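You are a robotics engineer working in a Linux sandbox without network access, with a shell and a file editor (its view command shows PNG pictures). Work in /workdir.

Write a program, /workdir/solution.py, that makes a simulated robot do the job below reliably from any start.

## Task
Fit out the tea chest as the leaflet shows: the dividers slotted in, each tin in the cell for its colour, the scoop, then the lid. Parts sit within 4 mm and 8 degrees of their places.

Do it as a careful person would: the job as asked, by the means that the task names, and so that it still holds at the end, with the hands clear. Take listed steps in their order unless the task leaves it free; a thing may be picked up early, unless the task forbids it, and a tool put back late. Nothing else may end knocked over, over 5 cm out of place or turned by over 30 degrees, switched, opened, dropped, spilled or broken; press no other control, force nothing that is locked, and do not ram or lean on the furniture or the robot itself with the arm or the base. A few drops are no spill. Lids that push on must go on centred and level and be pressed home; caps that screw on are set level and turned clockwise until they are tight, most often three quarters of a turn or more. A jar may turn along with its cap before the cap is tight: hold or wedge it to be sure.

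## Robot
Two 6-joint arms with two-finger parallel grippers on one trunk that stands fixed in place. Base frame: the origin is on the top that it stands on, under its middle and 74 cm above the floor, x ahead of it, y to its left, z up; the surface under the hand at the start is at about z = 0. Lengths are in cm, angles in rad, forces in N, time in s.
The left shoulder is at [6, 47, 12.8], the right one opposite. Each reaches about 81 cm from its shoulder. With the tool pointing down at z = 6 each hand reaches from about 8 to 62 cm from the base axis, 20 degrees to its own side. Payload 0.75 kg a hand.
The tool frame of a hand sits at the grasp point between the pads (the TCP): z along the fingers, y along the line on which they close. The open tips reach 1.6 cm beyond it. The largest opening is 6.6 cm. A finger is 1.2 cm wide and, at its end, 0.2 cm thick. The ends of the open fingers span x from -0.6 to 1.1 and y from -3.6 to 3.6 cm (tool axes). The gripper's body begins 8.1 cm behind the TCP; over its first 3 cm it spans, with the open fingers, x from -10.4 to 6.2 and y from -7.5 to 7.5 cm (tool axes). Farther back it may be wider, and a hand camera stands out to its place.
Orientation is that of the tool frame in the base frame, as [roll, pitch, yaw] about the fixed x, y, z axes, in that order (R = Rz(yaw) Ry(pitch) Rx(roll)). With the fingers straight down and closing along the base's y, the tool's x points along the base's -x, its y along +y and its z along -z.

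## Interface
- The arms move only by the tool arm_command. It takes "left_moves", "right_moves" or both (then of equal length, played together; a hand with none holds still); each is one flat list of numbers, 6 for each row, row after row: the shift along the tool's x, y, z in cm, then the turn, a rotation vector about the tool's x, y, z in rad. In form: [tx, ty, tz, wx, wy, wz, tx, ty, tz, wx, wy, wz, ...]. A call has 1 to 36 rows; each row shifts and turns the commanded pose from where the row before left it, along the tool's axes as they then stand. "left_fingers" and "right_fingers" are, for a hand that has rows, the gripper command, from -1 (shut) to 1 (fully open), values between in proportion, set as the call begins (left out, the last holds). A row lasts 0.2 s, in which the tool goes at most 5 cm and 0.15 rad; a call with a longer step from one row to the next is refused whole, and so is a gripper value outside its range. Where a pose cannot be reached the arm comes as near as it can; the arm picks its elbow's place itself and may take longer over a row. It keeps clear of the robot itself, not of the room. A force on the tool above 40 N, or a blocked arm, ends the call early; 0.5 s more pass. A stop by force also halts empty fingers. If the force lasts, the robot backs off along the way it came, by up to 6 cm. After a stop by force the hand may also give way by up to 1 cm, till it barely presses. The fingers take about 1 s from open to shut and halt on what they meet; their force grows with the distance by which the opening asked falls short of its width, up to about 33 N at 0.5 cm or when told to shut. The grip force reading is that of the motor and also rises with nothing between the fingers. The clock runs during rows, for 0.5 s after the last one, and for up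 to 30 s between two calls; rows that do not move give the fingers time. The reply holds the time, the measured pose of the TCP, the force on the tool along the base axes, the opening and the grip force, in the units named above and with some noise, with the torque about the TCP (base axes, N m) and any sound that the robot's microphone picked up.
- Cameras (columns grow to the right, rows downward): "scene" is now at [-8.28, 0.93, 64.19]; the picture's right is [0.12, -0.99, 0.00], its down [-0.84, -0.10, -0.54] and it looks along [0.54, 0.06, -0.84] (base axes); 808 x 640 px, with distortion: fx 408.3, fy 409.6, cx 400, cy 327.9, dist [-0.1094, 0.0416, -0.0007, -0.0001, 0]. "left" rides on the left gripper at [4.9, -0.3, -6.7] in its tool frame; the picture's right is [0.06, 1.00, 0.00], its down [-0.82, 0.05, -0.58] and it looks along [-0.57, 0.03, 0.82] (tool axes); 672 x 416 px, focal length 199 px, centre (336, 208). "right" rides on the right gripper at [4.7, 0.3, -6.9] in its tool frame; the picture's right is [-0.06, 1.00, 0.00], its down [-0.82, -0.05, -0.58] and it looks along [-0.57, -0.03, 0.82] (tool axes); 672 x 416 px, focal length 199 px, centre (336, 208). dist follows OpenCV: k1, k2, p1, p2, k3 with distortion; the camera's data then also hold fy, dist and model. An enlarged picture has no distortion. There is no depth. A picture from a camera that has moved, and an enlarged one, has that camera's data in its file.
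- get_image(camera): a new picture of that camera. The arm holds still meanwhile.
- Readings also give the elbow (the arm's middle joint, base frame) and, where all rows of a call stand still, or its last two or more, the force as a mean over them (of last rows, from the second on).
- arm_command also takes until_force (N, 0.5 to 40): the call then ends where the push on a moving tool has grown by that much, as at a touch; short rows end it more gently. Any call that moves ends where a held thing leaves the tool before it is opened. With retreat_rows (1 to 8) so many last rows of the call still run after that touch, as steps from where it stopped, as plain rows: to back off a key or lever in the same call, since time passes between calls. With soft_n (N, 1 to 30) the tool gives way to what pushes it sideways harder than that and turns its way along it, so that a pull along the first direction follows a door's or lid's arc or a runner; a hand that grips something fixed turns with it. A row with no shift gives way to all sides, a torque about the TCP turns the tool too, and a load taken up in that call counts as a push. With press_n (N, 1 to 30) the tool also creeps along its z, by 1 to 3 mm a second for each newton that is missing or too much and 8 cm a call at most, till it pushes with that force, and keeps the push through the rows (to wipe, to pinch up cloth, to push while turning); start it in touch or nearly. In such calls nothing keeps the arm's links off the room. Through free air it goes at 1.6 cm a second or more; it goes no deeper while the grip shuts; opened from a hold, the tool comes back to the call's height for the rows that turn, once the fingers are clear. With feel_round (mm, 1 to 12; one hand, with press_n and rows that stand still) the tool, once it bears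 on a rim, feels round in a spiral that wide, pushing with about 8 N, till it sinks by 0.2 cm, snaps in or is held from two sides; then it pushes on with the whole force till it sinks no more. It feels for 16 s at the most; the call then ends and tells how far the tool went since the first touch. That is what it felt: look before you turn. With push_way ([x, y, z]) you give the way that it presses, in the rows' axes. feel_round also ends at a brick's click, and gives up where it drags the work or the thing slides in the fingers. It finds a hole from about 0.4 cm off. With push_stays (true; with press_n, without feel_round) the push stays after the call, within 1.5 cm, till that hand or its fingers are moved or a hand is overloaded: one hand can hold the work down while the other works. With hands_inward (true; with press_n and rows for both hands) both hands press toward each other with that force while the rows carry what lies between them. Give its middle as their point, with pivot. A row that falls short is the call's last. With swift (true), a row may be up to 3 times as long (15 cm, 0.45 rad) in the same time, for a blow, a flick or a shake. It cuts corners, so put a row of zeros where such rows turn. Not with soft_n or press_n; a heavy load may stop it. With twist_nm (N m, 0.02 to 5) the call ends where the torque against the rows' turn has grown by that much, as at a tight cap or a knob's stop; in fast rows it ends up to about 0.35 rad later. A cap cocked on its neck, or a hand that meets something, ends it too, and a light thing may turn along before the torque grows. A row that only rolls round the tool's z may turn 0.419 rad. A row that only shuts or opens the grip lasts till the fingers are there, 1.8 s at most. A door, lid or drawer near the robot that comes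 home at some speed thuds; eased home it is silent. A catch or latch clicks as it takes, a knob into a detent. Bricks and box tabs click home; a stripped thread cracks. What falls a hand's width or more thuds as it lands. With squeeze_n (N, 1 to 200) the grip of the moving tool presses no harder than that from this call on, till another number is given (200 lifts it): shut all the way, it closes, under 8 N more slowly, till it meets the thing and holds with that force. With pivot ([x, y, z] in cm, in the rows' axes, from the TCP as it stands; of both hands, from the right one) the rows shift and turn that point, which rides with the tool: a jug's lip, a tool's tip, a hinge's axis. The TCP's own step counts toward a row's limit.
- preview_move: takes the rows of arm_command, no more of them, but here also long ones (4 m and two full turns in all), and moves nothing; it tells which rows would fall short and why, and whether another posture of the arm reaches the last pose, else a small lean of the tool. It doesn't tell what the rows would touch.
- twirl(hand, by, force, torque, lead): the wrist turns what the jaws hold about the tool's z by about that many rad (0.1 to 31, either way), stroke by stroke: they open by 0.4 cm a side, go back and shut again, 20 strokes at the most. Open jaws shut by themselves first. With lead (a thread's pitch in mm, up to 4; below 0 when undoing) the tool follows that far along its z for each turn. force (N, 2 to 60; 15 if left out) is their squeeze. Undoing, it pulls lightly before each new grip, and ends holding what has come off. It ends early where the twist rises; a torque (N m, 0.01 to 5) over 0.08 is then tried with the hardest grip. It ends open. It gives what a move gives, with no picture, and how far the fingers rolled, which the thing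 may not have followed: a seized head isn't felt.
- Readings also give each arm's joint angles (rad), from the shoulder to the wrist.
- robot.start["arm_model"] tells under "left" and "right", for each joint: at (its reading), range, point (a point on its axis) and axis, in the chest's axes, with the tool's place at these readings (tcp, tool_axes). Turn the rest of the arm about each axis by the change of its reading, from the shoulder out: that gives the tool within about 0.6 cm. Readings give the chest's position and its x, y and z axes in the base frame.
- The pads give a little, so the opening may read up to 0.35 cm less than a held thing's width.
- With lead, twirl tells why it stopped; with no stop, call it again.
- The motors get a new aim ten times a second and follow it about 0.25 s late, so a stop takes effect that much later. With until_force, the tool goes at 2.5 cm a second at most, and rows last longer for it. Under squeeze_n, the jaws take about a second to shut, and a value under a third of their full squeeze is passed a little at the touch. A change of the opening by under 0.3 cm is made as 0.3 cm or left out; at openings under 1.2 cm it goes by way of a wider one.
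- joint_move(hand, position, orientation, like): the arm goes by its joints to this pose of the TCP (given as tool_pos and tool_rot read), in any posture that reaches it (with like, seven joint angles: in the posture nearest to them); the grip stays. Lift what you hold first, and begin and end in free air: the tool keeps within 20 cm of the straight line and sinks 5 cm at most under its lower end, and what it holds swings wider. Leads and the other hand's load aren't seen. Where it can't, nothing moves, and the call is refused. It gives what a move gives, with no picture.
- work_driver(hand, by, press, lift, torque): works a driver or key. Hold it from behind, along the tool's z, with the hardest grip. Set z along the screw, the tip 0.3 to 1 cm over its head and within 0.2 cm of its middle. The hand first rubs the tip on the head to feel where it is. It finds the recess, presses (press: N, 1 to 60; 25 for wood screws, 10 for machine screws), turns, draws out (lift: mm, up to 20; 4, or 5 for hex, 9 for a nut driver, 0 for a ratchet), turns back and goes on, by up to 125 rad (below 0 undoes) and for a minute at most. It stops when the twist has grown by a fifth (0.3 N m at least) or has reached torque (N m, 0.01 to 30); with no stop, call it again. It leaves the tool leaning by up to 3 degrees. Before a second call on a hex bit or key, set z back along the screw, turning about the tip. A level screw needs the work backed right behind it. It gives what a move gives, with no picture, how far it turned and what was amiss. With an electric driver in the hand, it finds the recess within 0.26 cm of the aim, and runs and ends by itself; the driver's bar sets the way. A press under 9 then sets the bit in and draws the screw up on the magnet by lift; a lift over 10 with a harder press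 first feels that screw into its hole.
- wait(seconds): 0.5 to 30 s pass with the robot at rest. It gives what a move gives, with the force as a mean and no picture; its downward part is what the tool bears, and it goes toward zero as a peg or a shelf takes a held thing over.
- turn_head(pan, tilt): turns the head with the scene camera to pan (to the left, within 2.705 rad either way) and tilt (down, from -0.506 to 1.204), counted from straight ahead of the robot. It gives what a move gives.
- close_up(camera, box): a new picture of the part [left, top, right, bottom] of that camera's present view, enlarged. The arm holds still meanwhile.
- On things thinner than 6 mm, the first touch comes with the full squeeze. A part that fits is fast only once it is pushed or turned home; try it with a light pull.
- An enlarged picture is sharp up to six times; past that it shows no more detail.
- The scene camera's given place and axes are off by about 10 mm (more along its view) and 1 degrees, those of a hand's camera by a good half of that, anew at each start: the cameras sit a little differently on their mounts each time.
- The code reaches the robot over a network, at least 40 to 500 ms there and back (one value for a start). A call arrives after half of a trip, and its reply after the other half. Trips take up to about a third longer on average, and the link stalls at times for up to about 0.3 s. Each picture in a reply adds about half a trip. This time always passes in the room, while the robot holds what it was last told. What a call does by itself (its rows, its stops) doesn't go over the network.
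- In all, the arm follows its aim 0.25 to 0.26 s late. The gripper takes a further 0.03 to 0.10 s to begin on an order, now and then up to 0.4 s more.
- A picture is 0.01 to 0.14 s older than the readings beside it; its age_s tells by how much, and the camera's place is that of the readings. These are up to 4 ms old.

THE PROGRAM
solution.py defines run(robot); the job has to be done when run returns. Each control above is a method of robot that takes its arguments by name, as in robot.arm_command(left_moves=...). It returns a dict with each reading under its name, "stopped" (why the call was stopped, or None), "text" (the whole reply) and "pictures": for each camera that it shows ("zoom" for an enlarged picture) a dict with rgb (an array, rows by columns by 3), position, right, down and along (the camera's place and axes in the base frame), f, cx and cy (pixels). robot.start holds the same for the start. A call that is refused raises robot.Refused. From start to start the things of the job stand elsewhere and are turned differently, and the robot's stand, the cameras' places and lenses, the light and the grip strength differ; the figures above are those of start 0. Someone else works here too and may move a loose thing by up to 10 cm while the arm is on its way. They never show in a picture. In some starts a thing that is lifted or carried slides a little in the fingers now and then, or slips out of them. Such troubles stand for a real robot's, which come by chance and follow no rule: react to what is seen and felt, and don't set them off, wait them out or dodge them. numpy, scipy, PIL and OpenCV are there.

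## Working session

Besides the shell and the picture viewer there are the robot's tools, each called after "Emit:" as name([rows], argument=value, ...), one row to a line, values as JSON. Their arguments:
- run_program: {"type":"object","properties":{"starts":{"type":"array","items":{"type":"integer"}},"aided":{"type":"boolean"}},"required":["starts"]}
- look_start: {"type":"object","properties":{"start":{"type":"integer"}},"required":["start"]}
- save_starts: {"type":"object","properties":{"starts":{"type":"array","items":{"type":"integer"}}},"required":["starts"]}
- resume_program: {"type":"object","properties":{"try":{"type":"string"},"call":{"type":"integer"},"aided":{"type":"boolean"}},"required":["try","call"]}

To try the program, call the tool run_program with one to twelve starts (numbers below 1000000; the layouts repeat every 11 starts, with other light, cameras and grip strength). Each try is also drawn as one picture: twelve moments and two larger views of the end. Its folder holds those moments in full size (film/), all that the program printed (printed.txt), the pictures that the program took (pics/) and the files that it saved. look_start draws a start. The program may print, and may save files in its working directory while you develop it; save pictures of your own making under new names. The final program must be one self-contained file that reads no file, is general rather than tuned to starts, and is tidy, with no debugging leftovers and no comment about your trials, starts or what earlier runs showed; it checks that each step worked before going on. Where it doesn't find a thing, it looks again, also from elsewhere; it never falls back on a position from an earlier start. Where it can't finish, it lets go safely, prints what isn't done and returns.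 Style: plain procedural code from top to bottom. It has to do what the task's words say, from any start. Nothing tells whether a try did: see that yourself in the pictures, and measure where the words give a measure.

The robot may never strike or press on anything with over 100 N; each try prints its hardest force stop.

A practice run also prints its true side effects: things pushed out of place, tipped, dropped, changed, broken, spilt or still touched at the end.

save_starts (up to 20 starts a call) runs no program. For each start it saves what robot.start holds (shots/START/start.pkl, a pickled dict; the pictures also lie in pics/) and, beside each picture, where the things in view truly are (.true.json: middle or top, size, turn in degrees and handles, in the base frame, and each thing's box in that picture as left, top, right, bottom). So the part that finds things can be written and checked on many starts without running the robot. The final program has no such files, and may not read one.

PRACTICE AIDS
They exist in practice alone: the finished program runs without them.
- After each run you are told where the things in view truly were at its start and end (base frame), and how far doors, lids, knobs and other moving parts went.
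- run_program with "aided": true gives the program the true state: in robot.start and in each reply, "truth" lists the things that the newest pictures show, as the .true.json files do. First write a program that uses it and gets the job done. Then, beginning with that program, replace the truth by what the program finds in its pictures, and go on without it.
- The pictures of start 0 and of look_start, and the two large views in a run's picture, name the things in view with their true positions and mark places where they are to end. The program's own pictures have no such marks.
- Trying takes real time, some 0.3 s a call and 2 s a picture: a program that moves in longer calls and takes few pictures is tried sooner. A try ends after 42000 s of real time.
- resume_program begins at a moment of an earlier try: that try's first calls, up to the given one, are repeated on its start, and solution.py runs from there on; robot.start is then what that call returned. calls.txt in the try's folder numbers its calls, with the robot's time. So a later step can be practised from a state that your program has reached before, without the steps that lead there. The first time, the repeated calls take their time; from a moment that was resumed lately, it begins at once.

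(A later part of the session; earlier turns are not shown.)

```bash
cd /workdir && cat src/2_vision.py src/3_search.py
```

```text
# ---------------------------------------------------------------- pictures and edge fitting

def new_picture(shot):
    """blind marks what the robot itself hides."""
    axes = Rotation.from_matrix(np.array([shot["right"], shot["down"], shot["along"]]).T).as_matrix()
    logs = np.log(cv2.GaussianBlur(shot["rgb"].astype(np.float32), (0, 0), 0.7) + 10)
    tones = np.dstack([logs.mean(2), logs[..., 0] - logs[..., 1], logs[..., 2] - logs[..., 1]])
    return SimpleNamespace(pose=frame(axes, shot["position"]), focal=shot["f"], tones=tones,
                           rgb=shot["rgb"],  #DBG
                           centre=np.array([shot["cx"], shot["cy"]]) - 0.5, size=np.array(logs.shape[1::-1]),
                           blind=np.zeros(logs.shape[:2], np.uint8))


def project(picture, points):
    local = apply(inv(picture.pose), points)
    return local[..., :2] / np.maximum(local[..., 2:], 0.05) * picture.focal + picture.centre


def rays_of(picture, pixels):
    return unit(np.c_[(pixels - picture.centre) / picture.focal, np.ones(len(pixels))] @ picture.pose[:3, :3].T)


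def sample(image, pixels, outside=None):
    border = dict(borderMode=cv2.BORDER_REPLICATE) if outside is None else dict(borderValue=outside)
    return cv2.remap(image, np.clip(pixels, -9, 9000).astype(np.float32), None, cv2.INTER_LINEAR, **border)


def paint(picture, mask, points, margin):
    """Marks in mask the picture of the points' convex hull, widened by margin pixels."""
    depth = apply(inv(picture.pose), points)[:, 2] - 0.3
    cuts = [points[i] + (points[j] - points[i]) * depth[i] / (depth[i] - depth[j])
            for i in np.flatnonzero(depth > 0) for j in np.flatnonzero(depth <= 0)]
    if (depth > 0).any():
        pixels = project(picture, np.vstack([points[depth > 0], *cuts]))
        hull = cv2.convexHull(np.rint(pixels).astype(np.int32))
        cv2.fillConvexPoly(mask, hull, 1)
        cv2.polylines(mask, [hull], True, 1, 2 * int(margin) + 1)


def cast(parts, eye, rays):
    """For each ray: depth, surface normal and index of the part it meets first (-1: the table)."""
    depth = np.where(rays[:, 2] < -1e-6, -eye[2] / np.minimum(rays[:, 2], -1e-6), 1e3)
    normal, owner = np.tile([0.0, 0, 1], (len(rays), 1)), np.full(len(rays), -1)
    for index, part in enumerate(parts):
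        origin, ways = apply(inv(part.pose), eye), rays @ part.pose[:3, :3]
        ways[np.abs(ways) < 1e-9] = 1e-9
        spans = (part.bounds[:, None] - origin) / ways
        passing = np.flatnonzero(spans.min(0).max(1) < spans.max(0).min(1))
        ways = ways[passing]
        for shape, bounds in part.solids if len(passing) else ():
            spans = (bounds[:, None] - origin) / ways
            near, far = spans.min(0), spans.max(0)
            if shape == "cylinder":
                offset, radius = origin[:2] - bounds.mean(0)[:2], (bounds[1, 0] - bounds[0, 0]) / 2
                a, b = (ways[:, :2] ** 2).sum(1), ways[:, :2] @ offset
                square = b * b - a * (offset @ offset - radius ** 2)
                root = np.sqrt(np.maximum(square, 0))
                near[:, 0], far[:, 0] = np.where(square > 0, (-b - root) / a, 1e6), (root - b) / a
                near[:, 1], far[:, 1] = -1e6, 1e6
            entry = near.max(1)
            hit = np.flatnonzero((entry < far.min(1)) & (entry > 0) & (entry < depth[passing]))
            face = near[hit].argmax(1)
            normals = -np.eye(3)[face] * np.sign(ways[hit])
            if shape == "cylinder":
                normals[face == 0, :2] = unit(offset + ways[hit, :2] * entry[hit, None])[face == 0]
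            depth[passing[hit]], owner[passing[hit]] = entry[hit], index
            normal[passing[hit]] = normals @ part.pose[:3, :3].T
    return depth, normal, owner


def outline(part, eye, spacing):
    """Points and directions along all the part's edges, spacing rad apart as seen from eye."""
    eye = apply(inv(part.pose), eye)
    points, ways, lines = [], [], []
    for shape, (low, high) in part.solids:
        if shape == "box":
            for axis in np.flatnonzero(high - low > 0.3):
                starts = grid(*[(low[i],) if i == axis else (low[i], high[i]) for i in range(3)])
                lines += [(start, np.eye(3)[axis] * (high - low)) for start in starts]
            continue
        middle, radius = (low + high) / 2, (high[0] - low[0]) / 2
        count = max(8, int(2 * np.pi * radius / (spacing * norm(middle - eye))))
        angles = np.arange(count) * 2 * np.pi / count
        for z in (low[2], high[2]):
            points.append([*middle[:2], z] + radius * np.c_[np.cos(angles), np.sin(angles), 0 * angles])
            ways.append(np.c_[-np.sin(angles), np.cos(angles), 0 * angles])
        away = (eye - middle)[:2]
        for side in (1, -1) if norm(away) > radius else ():
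            angle = np.arctan2(away[1], away[0]) + side * np.arccos(radius / norm(away))
            foot = [*middle[:2], low[2]] + radius * np.array([np.cos(angle), np.sin(angle), 0])
            lines.append((foot, np.eye(3)[2] * (high - low)))
    for start, span in lines:
        count = max(1, int(norm(span) / (spacing * max(norm(start + span / 2 - eye), 5))))
        points.append(start + np.outer((np.arange(count) + 0.5) / count, span))
        ways.append(np.tile(unit(span), (count, 1)))
    return apply(part.pose, np.vstack(points)), np.vstack(ways) @ part.pose[:3, :3].T


def visible_edges(picture, moving, still):
    """Where the picture should show edges of the moving parts, and with what step in colour."""
    eye, parts = picture.pose[:3, 3], moving + still
    apparent = norm(np.ptp(moving[0].bounds, axis=0)) / norm(moving[0].pose[:3, 3] - eye)
    spacing = np.clip(apparent / 30, 2 / picture.focal, 6 / picture.focal)
    points, ways = map(np.vstack, zip(*[outline(part, eye, spacing) for part in moving]))
    pixels = project(picture, points)
    keep = (apply(inv(picture.pose), points)[:, 2] > 1.5) & ((pixels > 3) & (pixels < picture.size - 4)).all(1)
    keep[keep] = picture.blind[pixels[keep, 1].astype(int), pixels[keep, 0].astype(int)] == 0
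    points, ways, pixels = points[keep], ways[keep], pixels[keep]
    along = unit(project(picture, points + 0.01 * ways) - pixels)
    across = np.c_[-along[:, 1], along[:, 0]]
    rays = rays_of(picture, np.vstack([pixels + step * across for step in (0.002, -0.002, 1.5, -1.5)]))
    depth, normal, owner = (np.stack(np.split(values, 4)) for values in cast(parts, eye, rays))
    keep = np.abs(depth[:2].min(0) - norm(points - eye)) < 0.06
    keep &= ((normal[0] * normal[1]).sum(1) < 0.8) | (owner[0] != owner[1]) | (np.abs(depth[0] - depth[1]) > 1)
    keep &= ((owner[:2] == owner[2:]) & ((normal[:2] * normal[2:]).sum(2) > 0.5)).all(0)
    colours = np.array([COLOURS[part.colour] for part in parts] + [COLOURS["table"]])
    step = colours[owner[0]] - colours[owner[1]]
    step[:, 0] += 0.4 * (normal[0, :, 2] - normal[1, :, 2])
    return SimpleNamespace(picture=picture, points=points[keep], pixels=pixels[keep], along=along[keep],
                           across=across[keep], step=step[keep])


def responses(edges, reach):
    """How much the picture looks like each edge, up to reach pixels to either side of it."""
    pixels = edges.pixels[:, None] + edges.across[:, None] * np.arange(-reach - 1, reach + 2)[:, None]
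    tones = sum(sample(edges.picture.tones, pixels + shift * edges.along[:, None]) for shift in (-2, 0, 2)) / 3
    slope, hue = tones[:, 2:] - tones[:, :-2], edges.step[:, None, 1:]
    colour = np.maximum((slope[..., 1:] * unit(hue)).sum(2), 0) / np.maximum(norm(hue), 0.2)
    light = np.abs(slope[..., 0]) * np.where(slope[..., 0] * edges.step[:, :1] < 0, 0.4, 1)
    strength = np.where(norm(hue) > 0.25, 2.5 * colour + 0.3 * light, 3 * light)
    return strength / (strength + 0.35) * (sample(edges.picture.blind, pixels[:, 1:-1], 1) == 0)


def search_shifts(slopes, response, spread, start, rng):
    """Random search, coarse to fine, for the change of pose that lays most edges on responses."""
    chosen = rng.permutation(len(slopes))[:300]
    slopes, response = slopes[chosen], response[chosen].astype(np.float32)
    reach, size = response.shape[1] // 2, len(start)
    cloud = np.vstack([np.zeros(size), rng.normal(size=(1500, size)) * spread])
    for blur in np.geomspace(max(reach / 8, 1), 0.8, 6):
        soft = cv2.GaussianBlur(cv2.dilate(response, np.ones((1, 2 * int(blur / 2) + 1))), (0, 1), blur)
        soft -= soft.mean(1, keepdims=True)
        soft[:, [0, -1]] = 0
        shifts = np.clip(np.rint(cloud @ slopes.T).astype(int) + reach, 0, 2 * reach)
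        score = soft[np.arange(len(soft)), shifts].mean(1) / (soft.max(1).mean() + 1e-6)
        best = cloud[np.argsort(0.004 * ((cloud + start) ** 2).sum(1) - score)[:40]]
        stiffness = slopes.T @ slopes / len(slopes) * size / (1.2 * blur) ** 2 + np.eye(size) * 4 / spread ** 2
        jitter = rng.normal(size=(800, size)) @ np.linalg.cholesky(np.linalg.inv(stiffness)).T
        cloud = np.vstack([best, best[(rng.random(800) ** 2 * 40).astype(int)] + jitter])
    return best[0]


def refine_shifts(slopes, response, start):
    """Least squares to the nearest peaks; gives the change and which edges found a peak."""
    left, middle, right = response[:, :-2], response[:, 1:-1], response[:, 2:]
    peaks = middle * ((middle >= left) & (middle > right) & (middle > 0.2))
    places = np.arange(middle.shape[1]) - middle.shape[1] // 2
    places = places + 0.5 * (left - right) / np.minimum(left - 2 * middle + right, -1e-6)
    change, rows = np.zeros(len(start)), np.arange(len(slopes))
    for width in (2.2, 1.5, 1.1, 1.1):
        misses = places - (slopes @ change)[:, None]
        weights = peaks * np.exp(-0.5 * (misses / width) ** 2)
        nearest = weights.argmax(1)
        weight, miss = weights[rows, nearest], misses[rows, nearest]
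        stiffness = slopes.T @ (slopes * weight[:, None]) / 4 + np.eye(len(start))
        change += np.linalg.solve(stiffness, slopes.T @ (weight * miss) / 4 - start - change)
    return change, (weight > 0.15) & (np.abs(miss) < 1.2)


def fit(pictures, moving, still, about, doubt, spreads=(1, 0.3, 0.1)):
    """Moves some parts together till their edges match the pictures.

    doubt holds the likely shifts and turns in the axes of the pose about. Gives the motion (base
    frame) and the share of the expected edges that were found.
    """
    dbg_keep(pictures, moving, still, about, doubt, spreads)  #DBG
    basis = np.diag(doubt)[:, np.flatnonzero(doubt)]
    state, rng, found = np.zeros(basis.shape[1]), np.random.default_rng(0), []
    for spread in (*spreads, 0, 0, 0):
        motion = about @ twist(basis @ state) @ inv(about)
        moved = [posed(part, motion @ part.pose) for part in moving]
        views = [visible_edges(picture, moved, still) for picture in pictures]
        views = [edges for edges in views if len(edges.points)]
        if sum(len(edges.points) for edges in views) < 10:
            DBG.n += 1  #DBG
            return np.eye(4), 0.0
        nudges = [about @ twist(basis @ (state + 1e-3 * one)) @ inv(motion @ about) for one in np.eye(len(state))]
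        slopes = np.vstack([np.stack([((project(e.picture, apply(nudge, e.points)) - e.pixels) * e.across).sum(1)
                                      for nudge in nudges], 1) for e in views]) * 1e3
        reach = int(np.clip(2.5 * spread * np.median(norm(slopes)), 4, 70))
        response = np.vstack([responses(edges, reach) for edges in views])
        if spread:
            state += search_shifts(slopes, response, spread, state, rng)
        else:
            change, found = refine_shifts(slopes, response, state)
            state += change
    dbg_fit(moving, views, found, basis @ state)  #DBG
    return about @ twist(basis @ state) @ inv(about), found.mean()


def fit_fingers(pictures, gap, guess):
    """The camera's pose in the fingers' own frame, from their dark outline in a mean picture."""
    image = np.mean([picture.tones[..., 0] for picture in pictures], 0).astype(np.float32)
    view = SimpleNamespace(**vars(pictures[0]))
    lines = []
    for side in (1, -1):
        tip, low, high = (finger_points(gap, side, (height,)) for height in (0, 3, 4))
        lines += [(tip[1], low[1]), (tip[2], tip[0]), (high[2], tip[2])]
    shares = np.linspace(0.1, 0.9, 12)[:, None]
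    signs = np.repeat([1, -1], 3 * len(shares))[:, None]
    ends = np.array([start + shares * (end - start) + 0.01 * k * (end - start) for k in (0, 1) for start, end in lines])
    doubt = np.array([0.8, 0.8, 0.8, 0.012, 0.012, 0.012])

    def contrast(state, soft, width):
        view.pose = guess @ twist(state * doubt)
        pixels, ahead = project(view, ends).reshape(2, -1, 2)
        outward = signs * unit(ahead - pixels) @ [[0, -1], [1, 0]]
        light, dark = sample(soft, np.stack([pixels + width * outward, pixels - width * outward]))
        return np.minimum(light - dark, 1).mean() - 0.002 * state @ state

    rng = np.random.default_rng(0)
    cloud = rng.normal(size=(1500, 6))
    for width in (8, 6, 4, 3, 2, 1.5, 1, 1, 1, 1):
        soft = cv2.GaussianBlur(image, (0, 0), width * 0.8)
        best = cloud[np.argsort([-contrast(state, soft, width) for state in cloud])[:25]]
        cloud = np.vstack([best, rng.multivariate_normal(best[:8].mean(0), 1.5 * np.cov(best.T), 500)])
    return guess @ twist(best[0] * doubt), contrast(best[0], image, 2.5)
# ---------------------------------------------------------------- finding things on the table

CELL = 0.4
TABLE_X, TABLE_Y = np.arange(-6, 72, CELL), np.arange(-56, 70, CELL)


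def from_above(picture, image, height, outside=0):
    """The image as a map of the level plane at this height."""
    pixels = project(picture, grid(TABLE_X, TABLE_Y, (height,)))
    return sample(image, pixels.reshape(len(TABLE_X), len(TABLE_Y), 2), outside)


def table_tone(picture):
    seen = from_above(picture, 1 - picture.blind, 0) > 0
    return np.median(from_above(picture, picture.tones, 0)[seen], axis=0)


def likeness(tones, colour):
    """How well each pixel's tones, taken against the table's, suit a colour (0 to 1)."""
    light, hue = COLOURS[colour][0], np.array(COLOURS[colour][1:])
    if norm(hue) == 0:
        return (np.clip(tones[..., 0] / light, 0, 1.3) * np.exp(-(norm(tones[..., 1:]) / 0.22) ** 4)).astype(np.float32)
    strength = tones[..., 1:] @ unit(hue) / norm(hue)
    angle = np.arctan2(tones[..., 1:] @ [hue[1], -hue[0]], tones[..., 1:] @ hue)
    miss = (angle / 0.3) ** 4 + (np.log(np.maximum(strength, 1e-3)) / 0.7) ** 4 + ((tones[..., 0] - light) / 1.1) ** 4
    return np.exp(-miss).astype(np.float32)


def find_leaflet(picture, tones):
    """The leaflet: a white board that leans back behind the work. None if there is none."""
    leaflet = new_part("leaflet", "leaflet", "white", [box((0, 0.3), (-21.2, 21.2), (0, 30))])
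    lean, places = rot([0, 0.49, 0]), grid(np.arange(42, 68), np.arange(-35, 36), (0,))
    inside = grid((0,), np.linspace(-20, 20, 15), np.linspace(1.5, 28.5, 10))
    outside = np.vstack([grid((0,), (-23.5, 23.5), np.linspace(1, 29, 10)), grid((0,), np.linspace(-20, 20, 10), (-2, 33))])
    white = np.clip(tones[..., 0] - norm(tones[..., 1:]), 0, 0.5).astype(np.float32)
    score = [sample(white, project(picture, places[:, None] + points @ lean.T)).mean(1) for points in (inside, outside)]
    pose = frame(lean, places[np.argmax(score[0] - score[1])])
    motion, quality = fit([picture], [posed(leaflet, pose)], [], pose, np.array([1, 1, 1, 0.02, 0.03, 0.06]))
    dbg('leaflet', dbg_pose(motion @ pose), quality, np.max(score[0] - score[1]))  #DBG
    return posed(leaflet, motion @ pose) if quality > 0.4 or np.max(score[0] - score[1]) > 0.1 else None


def candidates(picture, match, hidden, parts, count):
    """The likeliest shifts and turns about the vertical of a group of parts that stands at the origin."""
    corners = np.vstack([corners_of(part, part.pose) for part in parts])
    top, span = corners[:, 2].max(), norm(corners[:, :2]).max() + 3
    steps = np.arange(-int(span / CELL), int(span / CELL) + 1) * CELL
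    levels = []
    upright_tin = parts[0].kind == "tin" and top > 6
    for height in (1.5, 5.8) if upright_tin else (1.4,) if parts[0].kind == "lid" else (min(0.6, top / 2), top / 2):
        gaps = np.min([distance(part, grid(steps, steps, (height,))) for part in parts], 0)
        inside = (gaps < 0.1).reshape(len(steps), len(steps))
        away = cv2.distanceTransform((~inside).astype(np.uint8), cv2.DIST_L2, 3) * CELL
        ring = (away > 1) & (away < 2.8)
        seen = from_above(picture, (1 - hidden).astype(np.float32), height)
        levels.append((inside / inside.sum(), ring / ring.sum(), from_above(picture, match, height) * seen, seen))
    yaws = np.arange(0, 2 * np.pi, 7 if upright_tin else np.pi / 30)
    scores = np.zeros((len(yaws), len(TABLE_X), len(TABLE_Y)), np.float32)
    for score, yaw in zip(scores, yaws):
        turn = cv2.getRotationMatrix2D((len(steps) // 2,) * 2, np.degrees(yaw), 1)
        for inside, ring, value, seen in levels:
            kernel = cv2.warpAffine(inside - ring, turn, inside.shape)
            score += cv2.filter2D(value, -1, kernel, borderType=cv2.BORDER_CONSTANT) / len(levels)
    best, found = scores.max(0), []
    best[(TABLE_X < 1) | (TABLE_X > 66)] = -1
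    for _ in range(count):
        i, j = np.unravel_index(best.argmax(), best.shape)
        if best[i, j] > 0.12:
            found.append(at(TABLE_X[i], TABLE_Y[j], 0, yaws[scores[:, i, j].argmax()]))
        cv2.circle(best, (int(j), int(i)), int(4 / CELL), -1, -1)
    return found


def coverage(picture, match, parts, others):
    """How much better the parts' pixels match their colour than those around, and the share in view."""
    corners = project(picture, np.vstack([corners_of(part, part.pose) for part in parts]))
    margin = 0.5 * picture.focal / norm(parts[0].pose[:3, 3] - picture.pose[:3, 3])
    pixels = grid(*np.linspace(corners.min(0) - margin, corners.max(0) + margin, 40).T)
    eye, rays = picture.pose[:3, 3], rays_of(picture, pixels)
    inside, owner = cast(parts, eye, rays)[2] >= 0, cast(parts + others, eye, rays)[2]
    seen = (owner < len(parts)) & (sample(picture.blind, pixels[None], 1)[0] == 0)
    values = sample(match, pixels[None])[0]
    within, around = (values[seen & side].mean() if (seen & side).any() else 0.0 for side in (inside, ~inside))
    return within - around, (seen & inside).sum() / max(inside.sum(), 1)


def notch_contrast(picture, pose, end):
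    """How strongly one end of the long divider shows a notch."""
    side = np.sign(apply(inv(pose), picture.pose[:3, 3])[1])
    points = grid(end * np.linspace(8.6, 10.5, 20), (0.2 * side,), (0.5, 0.8, 1.1))
    tones = sample(picture.tones, project(picture, apply(pose, points)).reshape(20, 3, 2)).mean(1)
    return np.sort(norm(tones - np.median(tones, axis=0)))[-3]
```

```bash
cd /workdir && cat src/4_arm.py src/5_survey.py
```

```text
# ---------------------------------------------------------------- the arms

JOINTS = [0, 1, 3, 4, 5, 6]
FRICTION = np.array([0.0045, 0.0045, 0.0093, 0.0035, 0.0028, 0.005])  # how far each joint trails its command
BACK_OFF = np.array([0.015, 0.02, 0.025, 0.02, 0.02, 0.025])  # enough to reverse each joint for certain
OPEN = 6.6
WALL_Y = -60.0  # the wall beside the right arm
SAFE_LEVEL = 8.8  # above everything that stands on the table


def new_arm(robot, name):
    """offset, fix and eye come from calibration; drift is the last correction seen against the chest."""
    model, origin = robot.start["arm_model"][name], np.array(robot.start["chest position"])
    tool = frame(Rotation.from_matrix(np.array(model["tool_axes"]).T).as_matrix(), model["tcp"] + origin)
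    arm = SimpleNamespace(robot=robot, name=name, tool=tool, home=np.array(model["at"])[JOINTS],
                          axes=unit(np.array(model["axis"])[JOINTS]), points=np.array(model["point"])[JOINTS] + origin,
                          limits=np.array(model["range"])[JOINTS].T, offset=np.zeros(6), fix=at(0.26, 0, -0.2),
                          drift=np.eye(4), bias=np.zeros(6), way=np.zeros(6), held=None, grip=None,
                          parked=False, post=None)
    note(arm, robot.start)
    arm.mount = inv(arm.read) @ new_picture(robot.start["pictures"][name]).pose
    arm.eye = inv(arm.fix) @ arm.mount
    note(arm, robot.joint_move(hand=name, position=robot.start[name + "_tool_pos"],
                               orientation=robot.start[name + "_tool_rot"]), arm.read)
    return arm


def chain(arm, q):
    """The tool's pose, and each joint's axis and place, at these joint angles."""
    moved, axes, points = np.eye(4), [], []
    for axis, point, angle in zip(arm.axes, arm.points, q - arm.home):
        axes.append(moved[:3, :3] @ axis)
        points.append(moved[:3, :3] @ point + moved[:3, 3])
        turn = rot(axis * angle)
        moved = moved @ frame(turn, point - turn @ point)
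    return moved @ arm.tool, np.array(axes), np.array(points)


def solve(arm, pose, q=None):
    """Joint angles for a pose of the tool, from q or from an elbow-up posture; None if there are none."""
    wrist = apply(pose @ inv(arm.tool), arm.points[4]) - arm.points[1]
    if norm(wrist) > norm(arm.points[2] - arm.points[1]) + norm(arm.points[4] - arm.points[2]):
        return None
    if q is None:
        q = np.array([np.arctan2(wrist[1], wrist[0]), 0.1, 1.4, 0, 1.6, 0])
        between = chain(arm, q)[0][:3, :3].T @ pose[:3, :3]
        q[5] = np.arctan2(between[1, 0] - between[0, 1], between[0, 0] + between[1, 1])
    for _ in range(40):
        now, axes, points = chain(arm, q)
        error = np.r_[pose[:3, 3] - now[:3, 3], 20 * turn_of(pose[:3, :3] @ now[:3, :3].T)]
        if norm(error) < 2e-3:
            return q
        slopes = np.hstack([np.cross(axes, now[:3, 3] - points), 20 * axes])
        step = np.linalg.solve(slopes @ slopes.T + 0.01 * np.eye(6), slopes @ error)
        q = q + step * min(1, 0.4 / np.abs(step).max())
    return None


def hand_pose(arm, q=None):
    """Where the fingers truly are at these readings."""
    return arm.drift @ chain(arm, (arm.q if q is None else q) + arm.offset)[0] @ arm.fix


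def joints_for(arm, pose, near=None, bend=0.2):
    """The readings that put the fingers at a pose with the elbow bent at least so far, or None."""
    q = solve(arm, inv(arm.drift) @ pose @ inv(arm.fix), near)
    if q is None:
        return None
    q = q - arm.offset
    within = (q > arm.limits[0] + 0.06).all() and (q < arm.limits[1] - 0.06).all()
    return q if within and q[2] > bend and q[4] > 0.3 else None


def need_joints(arm, pose, near=None):
    q = joints_for(arm, pose, near)
    if q is None:
        raise Trouble("the %s hand cannot reach %s" % (arm.name, pose[:3, 3].round(1)))
    return q


def note(arm, reply, command=None):
    """Takes in a reply's readings. A stop leaves the command at the measured pose."""
    turn = Rotation.from_euler("xyz", reply[arm.name + "_tool_rot"]).as_matrix()
    arm.read, arm.gap = frame(turn, reply[arm.name + "_tool_pos"]), reply[arm.name + "_finger_gap"]
    q = solve(arm, arm.read, np.array(reply[arm.name + "_joint angles"])[JOINTS])
    arm.q = np.array(reply[arm.name + "_joint angles"])[JOINTS] if q is None else q
    arm.command = command
    if command is None or reply["stopped"]:
        arm.command, arm.aim, arm.way = arm.read, arm.q, np.zeros(6)
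    DBG.t = reply["time_s"]; arm.reply = reply  #DBG


def send(arm, poses, opening=None):
    """Commands the tool through these poses, one row each unless a step is too long."""
    steps, last = [], arm.command
    for pose in poses:
        change = change_of(inv(last) @ pose)
        count = int(max(norm(change[:3]) / 4.5, norm(change[3:]) / 0.14)) + 1
        steps += [last @ twist(change * (i + 1) / count) for i in range(count)]
        last = pose
    for first in range(0, len(steps), 36):
        part = steps[first:first + 36]
        rows = np.ravel([change_of(inv(a) @ b) for a, b in zip([arm.command] + part, part)])
        order = {arm.name + "_moves": rows.round(7).tolist()}
        if opening is not None and first == 0:
            order[arm.name + "_fingers"] = float(np.clip(2 * opening / OPEN - 1, -1, 1))
        reply = arm.robot.arm_command(**order)
        note(arm, reply, part[-1])
        if reply["stopped"]:
            raise Trouble(reply["stopped"])


def set_fingers(arm, opening):
    send(arm, [arm.command], opening)


def lead(arm, q):
    """The command that brings the joints to q: beyond it by their sag, and by friction the way they turn."""
    arm.way = np.clip(arm.way + (q - arm.aim) / 0.0015, -1, 1)
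    arm.aim, arm.parked = q, False
    lever = norm((apply(chain(arm, q)[0], [0, 0, -12]) - arm.points[1])[:2])
    shoulder = 0.0005 * (lever - 8.5) * np.eye(6)[1]
    return q + arm.bias - shoulder - 0.0097 * np.eye(6)[2] + (FRICTION + 0.47 * shoulder) * arm.way


def follow(arm, path, opening=None):
    """Runs through joint angles, a row each."""
    send(arm, [chain(arm, lead(arm, q))[0] for q in [*path, path[-1]]], opening)


def glide(arm, q):
    """Goes a short way through free air by the joints, which ends more exactly than rows do."""
    command = lead(arm, q)
    pose = chain(arm, command)[0]
    reply = arm.robot.joint_move(hand=arm.name, position=pose[:3, 3].tolist(), like=np.insert(command, 2, 0).tolist(),
                                 orientation=Rotation.from_matrix(pose[:3, :3]).as_euler("xyz").tolist())
    note(arm, reply, pose)
    if reply["stopped"]:
        raise Trouble(reply["stopped"])


def eased(arm, start, end):
    poses = [chain(arm, q)[0] for q in np.linspace(start, end, 5)]
    changes = np.array([change_of(inv(a) @ b) for a, b in zip(poses, poses[1:])])
    count = int(max(norm(changes[:, :3]).sum() / 2.6, norm(changes[:, 3:]).sum() / 0.09)) + 2
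    return [start + (end - start) * (1 - np.cos(np.pi * (i + 1) / count)) / 2 for i in range(count)]


def slide(arm, goal, step=0.5):
    """Moves the fingers along a straight line."""
    start, path = hand_pose(arm, arm.aim), [arm.aim]
    change = change_of(inv(start) @ goal)
    count = int(max(norm(change[:3]) / step, norm(change[3:]) / 0.05)) + 1
    for i in range(count):
        path.append(need_joints(arm, start @ twist(change * (i + 1) / count), path[-1]))
    follow(arm, path[1:])


def lift(arm, height, step=0.4):
    """Goes straight up, or down, from where the hand was last sent."""
    slide(arm, at(z=height) @ hand_pose(arm, arm.aim), step)


def settle(arm, goal, run=0.0):
    """Comes down on a pose with every joint turning one known way, and learns by how much it missed.

    The last run cm of the way are straight down.
    """
    q = need_joints(arm, goal, arm.q)
    above = need_joints(arm, at(z=run) @ goal, q)
    rise = 4 * (above - need_joints(arm, at(z=run - 0.5) @ goal, q))
    rise /= max(1, np.abs(rise).max() / 0.08)
    if hand_pose(arm)[2, 3] < goal[2, 3] + run - 0.5:
        glide(arm, need_joints(arm, at(z=goal[2, 3] + run - hand_pose(arm)[2, 3]) @ hand_pose(arm), q))
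    glide(arm, above + np.where(rise < -0.004, -1, 1) * np.maximum(np.abs(rise), BACK_OFF))
    for stop in (above, q) if run else (q,):
        glide(arm, stop)
    if norm((hand_pose(arm) - goal)[:3, 3]) < 0.7:
        arm.bias = arm.bias + 0.85 * (q - arm.q)


def arm_hulls(arm):
    """Convex pieces that together cover the arm (base frame)."""
    hand, points = hand_pose(arm), chain(arm, arm.q + arm.offset)[2]
    cube = grid(*[(-1, 1)] * 3)
    ball = np.vstack([cube * 0.68, np.eye(3), -np.eye(3)])
    pieces = [grid((-3.5, 3.5), (-8, 8), (-8, -12)), grid((-11, 0), (-4, 4), (-8, -18)),
              grid((0, 6.4), (-2, 2), (-5.3, -11))]
    links = [np.vstack([points[1] + 6 * ball, points[2] + 9 * ball]),
             np.vstack([points[2] + 6 * ball, points[4] + 4.5 * ball]),
             np.vstack([points[4] + 5.5 * ball, apply(hand, [0, 0, -12]) + 4.5 * ball]),
             np.vstack([points[1] * [1, 1, 0] + 12 * ball * [1, 1, 0.1], points[1] + 6 * ball])]
    return [apply(hand, piece) for piece in finger_hulls(arm.gap) + pieces] + links


def hand_points(gap):
    """Points on the fingers, and on the rest of the hand (tool frame)."""
    heights = (-0.15, 0.6, 1.4, 2.3, 3.3, 4.4, 5.5, 6.3)
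    fingers = np.vstack([finger_points(gap, side, heights) for side in (1, -1)])
    fingers = np.vstack([fingers, np.unique(fingers * [0, 1, 1], axis=0)])
    body = np.vstack([grid((-2.4, 2.4), (-gap / 2 - 3, gap / 2 + 3), (-5.5,)), grid((3.3, 6.3), (-1.5, 1.5), (-5.5,)),
                      grid((-3.5, 3.5), (-7.5, -3, 3, 7.5), (-8.1, -12)), grid((-10.4, -7), (-3.5, 3.5), (-8.1, -13, -18))])
    return fingers, body


def room_around(world, points, ignore=()):
    """The least distance from the points to the table, the wall and everything that stands there."""
    least = min(points[:, 2].min(), points[:, 1].min() - WALL_Y)
    for part in world.fixtures + world.parts:
        if part.pose is not None and not any(part is other for other in ignore):
            local = apply(inv(part.pose), points)
            near = norm(local - np.clip(local, *part.bounds)) < least
            if near.any():
                least = min(least, distance(part, points[near]).min())
    return least


def room_for(world, arm, q, gap, ignore=()):
    """The room that the fingers have, and the room that the rest of the arm has."""
    hand, (_, axes, points) = hand_pose(arm, q), chain(arm, q + arm.offset)
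    corner = points[1] + rot(-0.2 * axes[1]) @ (points[2] - points[1])
    fingers, body = (room_around(world, apply(hand, some), ignore) for some in hand_points(gap))
    forearm = room_around(world, np.linspace(points[2], points[4], 7), ignore) - 4.5
    return fingers, min(body, forearm, corner[1] - 6.5 - WALL_Y)


def carried_points(arm):
    """Points on the fingertips and on what they hold (tool frame)."""
    points = hand_points(arm.gap)[0][:4]
    if arm.held is not None:
        spread = [np.linspace(low, high, int((high - low) / 3) + 2) for low, high in arm.held.bounds.T]
        points = np.vstack([points, apply(arm.grip, grid(*spread))])
    return points


def raised(arm, q, level):
    """Joint angles above q at which all that the hand carries is over level; drawn in if need be."""
    pose = hand_pose(arm, q)
    rise = max(level - apply(pose, carried_points(arm))[:, 2].min(), 0)
    inward = unit((arm.points[1] - pose[:3, 3]) * [1, 1, 0])
    for pull in (0, 0.5, 1, 2, 3, 5, 8):
        above = joints_for(arm, at(*inward[:2] * pull, rise) @ pose, q, 0.3)
        if above is not None:
            return above
    return q


def travel(world, arm, goal, opening=None):
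    """Goes up, across and down to a pose."""
    arm.drift, arm.bias = np.eye(4), np.zeros(6)
    end, carried, routes = need_joints(arm, goal), carried_points(arm), []
    for level, swing in [(SAFE_LEVEL + extra, swing) for swing in (0, 1) for extra in (0, 2, 5, 9)]:
        stops = [raised(arm, arm.q, level), raised(arm, end, level)]
        if swing:
            middle = np.mean(stops, 0)
            stops.insert(1, np.array([middle[0], 0.0, 1.55, 0, 1.6, middle[5]]))
        room = 9.0
        for q in np.vstack([np.linspace(a, b, 11)[1:-1] for a, b in zip(stops, stops[1:])]):
            points = apply(hand_pose(arm, q), carried)
            room = min(room, *room_for(world, arm, q, OPEN, [arm.held]), room_around(world, points, [arm.held]),
                       points[:, 2].min() - SAFE_LEVEL + 2)
        routes.append((room, stops))
        if room > 1.2:
            break
    room, stops = max(routes, key=lambda route: route[0])
    if room < 1.2: dbg('   route room', room)  #DBG
    if room < 0:
        raise Trouble("the %s hand has no free way to %s" % (arm.name, goal[:3, 3].round(1)))
    stops = [arm.q, *stops, end]
    legs = [eased(arm, a, b) for a, b in zip(stops, stops[1:]) if np.abs(b - a).max() > 2e-3]
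    follow(arm, sum(legs, []) or [end], opening)


def park(world, arms):
    """Brings arms to their own sides, out of the way and with their cameras toward the chest."""
    for arm in arms:
        if not arm.parked:
            side = np.sign(arm.points[1][1])
            travel(world, arm, downward(31, 2.5 + 47.5 * side, 29, -1.5 * side), OPEN if arm.held is None else None)
            arm.parked, arm.post = True, None
# ---------------------------------------------------------------- keeping track of the parts

HEAD_PANS, HEAD_TILT = (0.15, 0.6, -0.4), 1.0


def new_world(robot):
    """All parts, not yet found; fixtures are what else the arms must keep clear of."""
    world = SimpleNamespace(robot=robot, arms=[new_arm(robot, name) for name in ("left", "right")],
                            lenses=robot.start["pictures"], head=np.eye(4), scene_fix=np.eye(4), pan=None,
                            calibrated=False)
    world.chest, stand, rest = (new_part(kind, kind) for kind in ("chest", "stand", "rest"))
    world.shorts = [new_part("short divider", "short") for _ in STAND_SLOTS]
    world.long = new_part("long divider", "long")
    world.scoop, world.lid = new_part("scoop", "scoop", "brown"), new_part("lid", "lid")
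    world.tins = [new_part(colour + " tin", "tin", colour) for colour in CELLS]
    for divider, y in zip(world.shorts, STAND_SLOTS):
        divider.base, divider.seat = stand, at(0, y, 1.2)
    world.long.base, world.long.seat = rest, at(-0.25, 0, 1.2)
    world.parts = [world.chest, stand, rest, world.lid, world.scoop, *world.tins, *world.shorts, world.long]
    solids = [cylinder(0, 0, 5.5, (0, 2)), cylinder(0, 0, 3.2, (0, 62))]
    for arm in world.arms:
        x, y = arm.points[1][:2]
        solids += [cylinder(x, y, 11.3, (0, 1)), cylinder(x, y, 6.5, (0, 14)), box((x - 22, x), (y - 6, y + 6), (0, 4))]
    world.fixtures = [posed(new_part("robot", "robot", "black", solids), at())]
    return world


def group_at(world, part, pose):
    """The part and what stands in it, as they would be with the part at this pose."""
    return [posed(part, pose)] + [posed(other, pose @ other.seat) for other in world.parts if other.base is part]


def set_pose(world, part, pose):
    part.pose = pose
    for other in world.parts:
        if other.base is part:
            other.pose = None if pose is None else pose @ other.seat


def others_than(world, *parts):
    """The parts with known poses, but for these and what stands in them."""
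    return [other for other in world.parts
            if other.pose is not None and not any(part is other or part is other.base for part in parts)]


def enlarged(world, camera, pose, around):
    """The view of a camera that stands at pose, or the part of it around some points."""
    lens = world.lenses[camera]
    size = np.array(lens["rgb"].shape[1::-1])
    low, high = np.zeros(2), size
    if around is not None:
        matrix = np.array([[lens["f"], 0, lens["cx"]], [0, lens.get("fy", lens["f"]), lens["cy"]], [0, 0, 1]])
        pixels = cv2.projectPoints(apply(inv(pose), around), np.zeros(3), np.zeros(3), matrix,
                                   np.array(lens.get("dist", np.zeros(5)), float))[0][:, 0]
        half = np.minimum(np.maximum(np.ptp(pixels, axis=0) / 2 + 0.03 * lens["f"], size / 10), size / 2)
        middle = np.clip((pixels.min(0) + pixels.max(0)) / 2, half, size - half)
        low, high = middle - half, middle + half
    return new_picture(world.robot.close_up(camera=camera, box=[int(v) for v in (*low, *high)])["pictures"]["zoom"])


def scene_picture(world, around=None):
    picture = enlarged(world, "scene", world.head @ world.scene_fix, around)
    world.head, picture.pose = picture.pose, picture.pose @ world.scene_fix
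    for hull in sum([arm_hulls(arm) for arm in world.arms], []):
        paint(picture, picture.blind, hull, 0.3 * picture.focal / 60)
    return picture


def hand_picture(world, arm):
    picture = new_picture(world.robot.get_image(camera=arm.name)["pictures"][arm.name])
    q = solve(arm, picture.pose @ inv(arm.mount), arm.q)
    arm.q = arm.q if q is None else q
    picture.pose = hand_pose(arm) @ arm.eye
    for hull in finger_hulls(arm.gap):
        paint(picture, picture.blind, apply(hand_pose(arm), hull), 2)
    return picture


def side_picture(world, arm, around):
    """What a parked hand's camera sees of the other hand's work."""
    pose = hand_pose(arm) @ arm.eye if arm.post is None else arm.post
    picture = enlarged(world, arm.name, pose, around)
    picture.pose = pose
    for hull in arm_hulls(other_arm(world, arm)) + [apply(pose @ inv(arm.eye), hull) for hull in finger_hulls(arm.gap)]:
        paint(picture, picture.blind, hull, picture.focal / 300)
    return picture


def other_arm(world, arm):
    return world.arms[arm is world.arms[0]]


def find(world, picture, tones, part):
    """Looks for one free-standing part in the whole view and, if it is there, measures it enlarged."""
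    set_pose(world, part, None)
    others, hidden = others_than(world), picture.blind.copy()
    for other in others + world.fixtures:
        for shape, (low, high) in other.solids:
            corners = grid(*zip(low, np.minimum(high, [99, 99, 30])))
            if shape == "cylinder":
                middle = (low + high) / 2 * [1, 1, 0]
                corners = np.vstack([apply(at(*middle, yaw), (corners - middle) * [0.75, 0.75, 1]) for yaw in (0, 0.79)])
            paint(picture, hidden, apply(other.pose, corners), 1)
    match, tries = likeness(tones, part.colour), []
    doubt = np.array([1, 1, 0.2, 0, 0, 0.06 * (part.kind != "tin")])
    if part.kind == "chest" and not world.calibrated:
        doubt = np.array([1, 1, 1.5, 0.015, 0.015, 0.06])
    for pose in candidates(picture, match, hidden, group_at(world, part, at()), 6):
        motion, quality = fit([picture], group_at(world, part, pose), others, pose, doubt, (1, 0.3))
        cover = coverage(picture, match * (1 - hidden), group_at(world, part, motion @ pose), others)[0]
        tries.append((quality * np.clip(cover, 0, 0.5), motion @ pose))
        dbg('  try', part.name, pose[:2, 3], 'q %.2f cover %.2f' % (quality, cover))  #DBG
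        if tries[-1][0] > 0.38:
            break
    score, pose = max(tries, key=lambda one: one[0], default=(0, None))
    if score < 0.15:
        return
    zoom = scene_picture(world, np.vstack([corners_of(one, one.pose) for one in group_at(world, part, pose)]))
    motion, quality = fit([zoom], group_at(world, part, pose), others, pose, doubt * 0.5)
    if quality > 0.3:
        set_pose(world, part, motion @ pose)
    if part.kind == "rest" and world.long.base is part and part.pose is not None:
        dbg('  notches', notch_contrast(zoom, world.long.pose, 1), notch_contrast(zoom, world.long.pose, -1))  #DBG
        if notch_contrast(zoom, world.long.pose, 1) > notch_contrast(zoom, world.long.pose, -1):
            set_pose(world, part, part.pose @ at(yaw=np.pi))
    dbg('found' if quality > 0.3 else 'NOT found', part.name, dbg_pose(motion @ pose), '%.2f/%.2f' % (score, quality))  #DBG


def whole_view(world):
    picture = scene_picture(world)
    return picture, picture.tones - table_tone(picture)


def survey(world, parts):
    """Finds these parts with the arms parked, turning the head for any that do not show."""
    park(world, world.arms)
    for part in parts:
        set_pose(world, part, None)
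    for pan in HEAD_PANS:
        if pan != world.pan:
            world.robot.turn_head(pan=pan, tilt=HEAD_TILT)
            world.pan = pan
        picture, tones = whole_view(world)
        if len(world.fixtures) == 1:
            world.fixtures += filter(None, [find_leaflet(picture, tones)])
        for part in parts:
            if part.pose is None:
                find(world, picture, tones, part)
        if all(part.pose is not None for part in parts):
            break
    if world.pan != HEAD_PANS[0]:
        world.robot.turn_head(pan=HEAD_PANS[0], tilt=HEAD_TILT)
        world.pan = HEAD_PANS[0]
        whole_view(world)
        if world.calibrated:
            register_scene(world)


def registration(world, picture, spreads):
    """The correction to a far camera's pose that makes it see the chest where the hands know it to be."""
    chest = world.chest
    motion, quality = fit([picture], [chest], [part for part in others_than(world) if part is not chest],
                          chest.pose, np.array([1.5, 1.5, 1.5, 0.015, 0.015, 0.02]), spreads)
    if quality < 0.35:
        raise Trouble("a camera does not see the chest clearly")
    return inv(motion)


def register_scene(world):
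    for spreads in ((1, 1, 0.3, 0.1), (0.1,)):
        zoom = scene_picture(world, corners_of(world.chest, world.chest.pose))
        world.scene_fix = inv(world.head) @ registration(world, zoom, spreads) @ zoom.pose


def register_parked(world, arm):
    """Readies a parked hand's camera to watch the chest from the side."""
    if arm.post is None:
        zoom = side_picture(world, arm, corners_of(world.chest, world.chest.pose))
        arm.post = registration(world, zoom, (1, 1, 0.3, 0.1)) @ zoom.pose


# Views of the chest for calibration: ahead of it, to the arm's side, height, turn inward and lean.
VIEWS = ((-1, 6, 15, 0.0, 0.0), (-7, 7, 13, -0.2, 0.4), (-3, 3, 12, 0.7, 0.25), (0, 13, 12, 1.6, 0.35),
         (2, 13, 16, 1.1, -0.15), (-3, 9, 12, 0.3, -0.15), (-9, 15, 15, 0.5, 0.1))


def gather_views(world, arm):
    """Pictures of the chest from several poses of the hand, each with its joint readings."""
    side, views = np.sign(arm.points[1][1]), []
    for ahead, aside, height, turn, lean in VIEWS:
        x, y = world.chest.pose[:2, 3]
        poses = [downward(x + ahead, y + side * (aside + more), height, -side * turn, lean) for more in range(0, 16, 2)]
        for pose in poses:
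            q = joints_for(arm, pose, bend=0.6)
            if q is not None and min(room_for(world, arm, q, OPEN)) > 3:
                travel(world, arm, pose, OPEN)
                views.append(SimpleNamespace(arm=arm, picture=hand_picture(world, arm), q=arm.q))
                break
    park(world, [arm])
    if len(views) < 4:
        raise Trouble("the %s hand cannot get a view of the chest" % arm.name)
    arm.eye, contrast = fit_fingers([view.picture for view in views], OPEN, arm.eye)
    dbg(arm.name, 'eye', arm.eye[:3, 3], 'contrast %.2f' % contrast)  #DBG
    if contrast < 0.3:
        raise Trouble("the %s camera does not show its fingers" % arm.name)
    for view in views:
        view.picture.pose, view.picture.blind = arm.eye, 0 * view.picture.blind
        for hull in finger_hulls(OPEN):
            paint(view.picture, view.picture.blind, hull, 3)
    return views


def calibrate(world):
    """Finds each arm's joint offsets, and the chest's true place, from views of the chest."""
    chest, views = world.chest, gather_views(world, world.arms[0]) + gather_views(world, world.arms[1])
    guess, fix = on_table(chest.pose), world.arms[0].fix
    doubt = np.array([2, 2, 0.03] + 2 * ([0.02] * 3 + [0.05] * 3 + [0.12] * 3 + [0.012] * 3))

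    def adopt(state):
        values = state * doubt
        chest.pose = guess @ at(*values[:2], 0, values[2])
        for arm, own in zip(world.arms, values[3:].reshape(2, 12)):
            arm.offset, arm.fix = own[:6], fix @ twist(own[6:])

    def misses(state, good):
        adopt(state)
        errors = [change_of(inv(hand_pose(view.arm, view.q)) @ chest.pose @ view.hand) for view in good]
        return np.r_[np.ravel(errors / np.repeat([0.08, 0.004], 3)), state]

    state = np.zeros(len(doubt))
    adopt(state)
    for reach, spreads in (((1.3, 0.055), (1, 1, 0.3, 0.1)), ((0.4, 0.015), (1, 0.3))):
        for view in views:
            hand = hand_pose(view.arm, view.q)
            view.picture.pose = hand @ view.arm.eye
            motion, view.quality = fit([view.picture], [chest], [], hand, np.repeat(reach, 3), spreads)
            view.hand = inv(motion @ chest.pose) @ hand
        good = [view for view in views if view.quality > 0.5]
        if any(sum(view.arm is arm for view in good) < 2 for arm in world.arms):
            raise Trouble("the hand cameras do not see the chest clearly")
        state = least_squares(misses, state, args=(good,), loss="soft_l1").x
        adopt(state)
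        dbg('calib', len(good), dbg_pose(chest.pose), 'rms', misses(state, good)[:6 * len(good)].reshape(-1, 6).std(0) * np.repeat([0.08, 0.23], 3))  #DBG
    for arm in world.arms: dbg(arm.name, 'offset', np.degrees(arm.offset), 'fix', dbg_pose(arm.fix))  #DBG
    world.calibrated = True
    register_scene(world)
```

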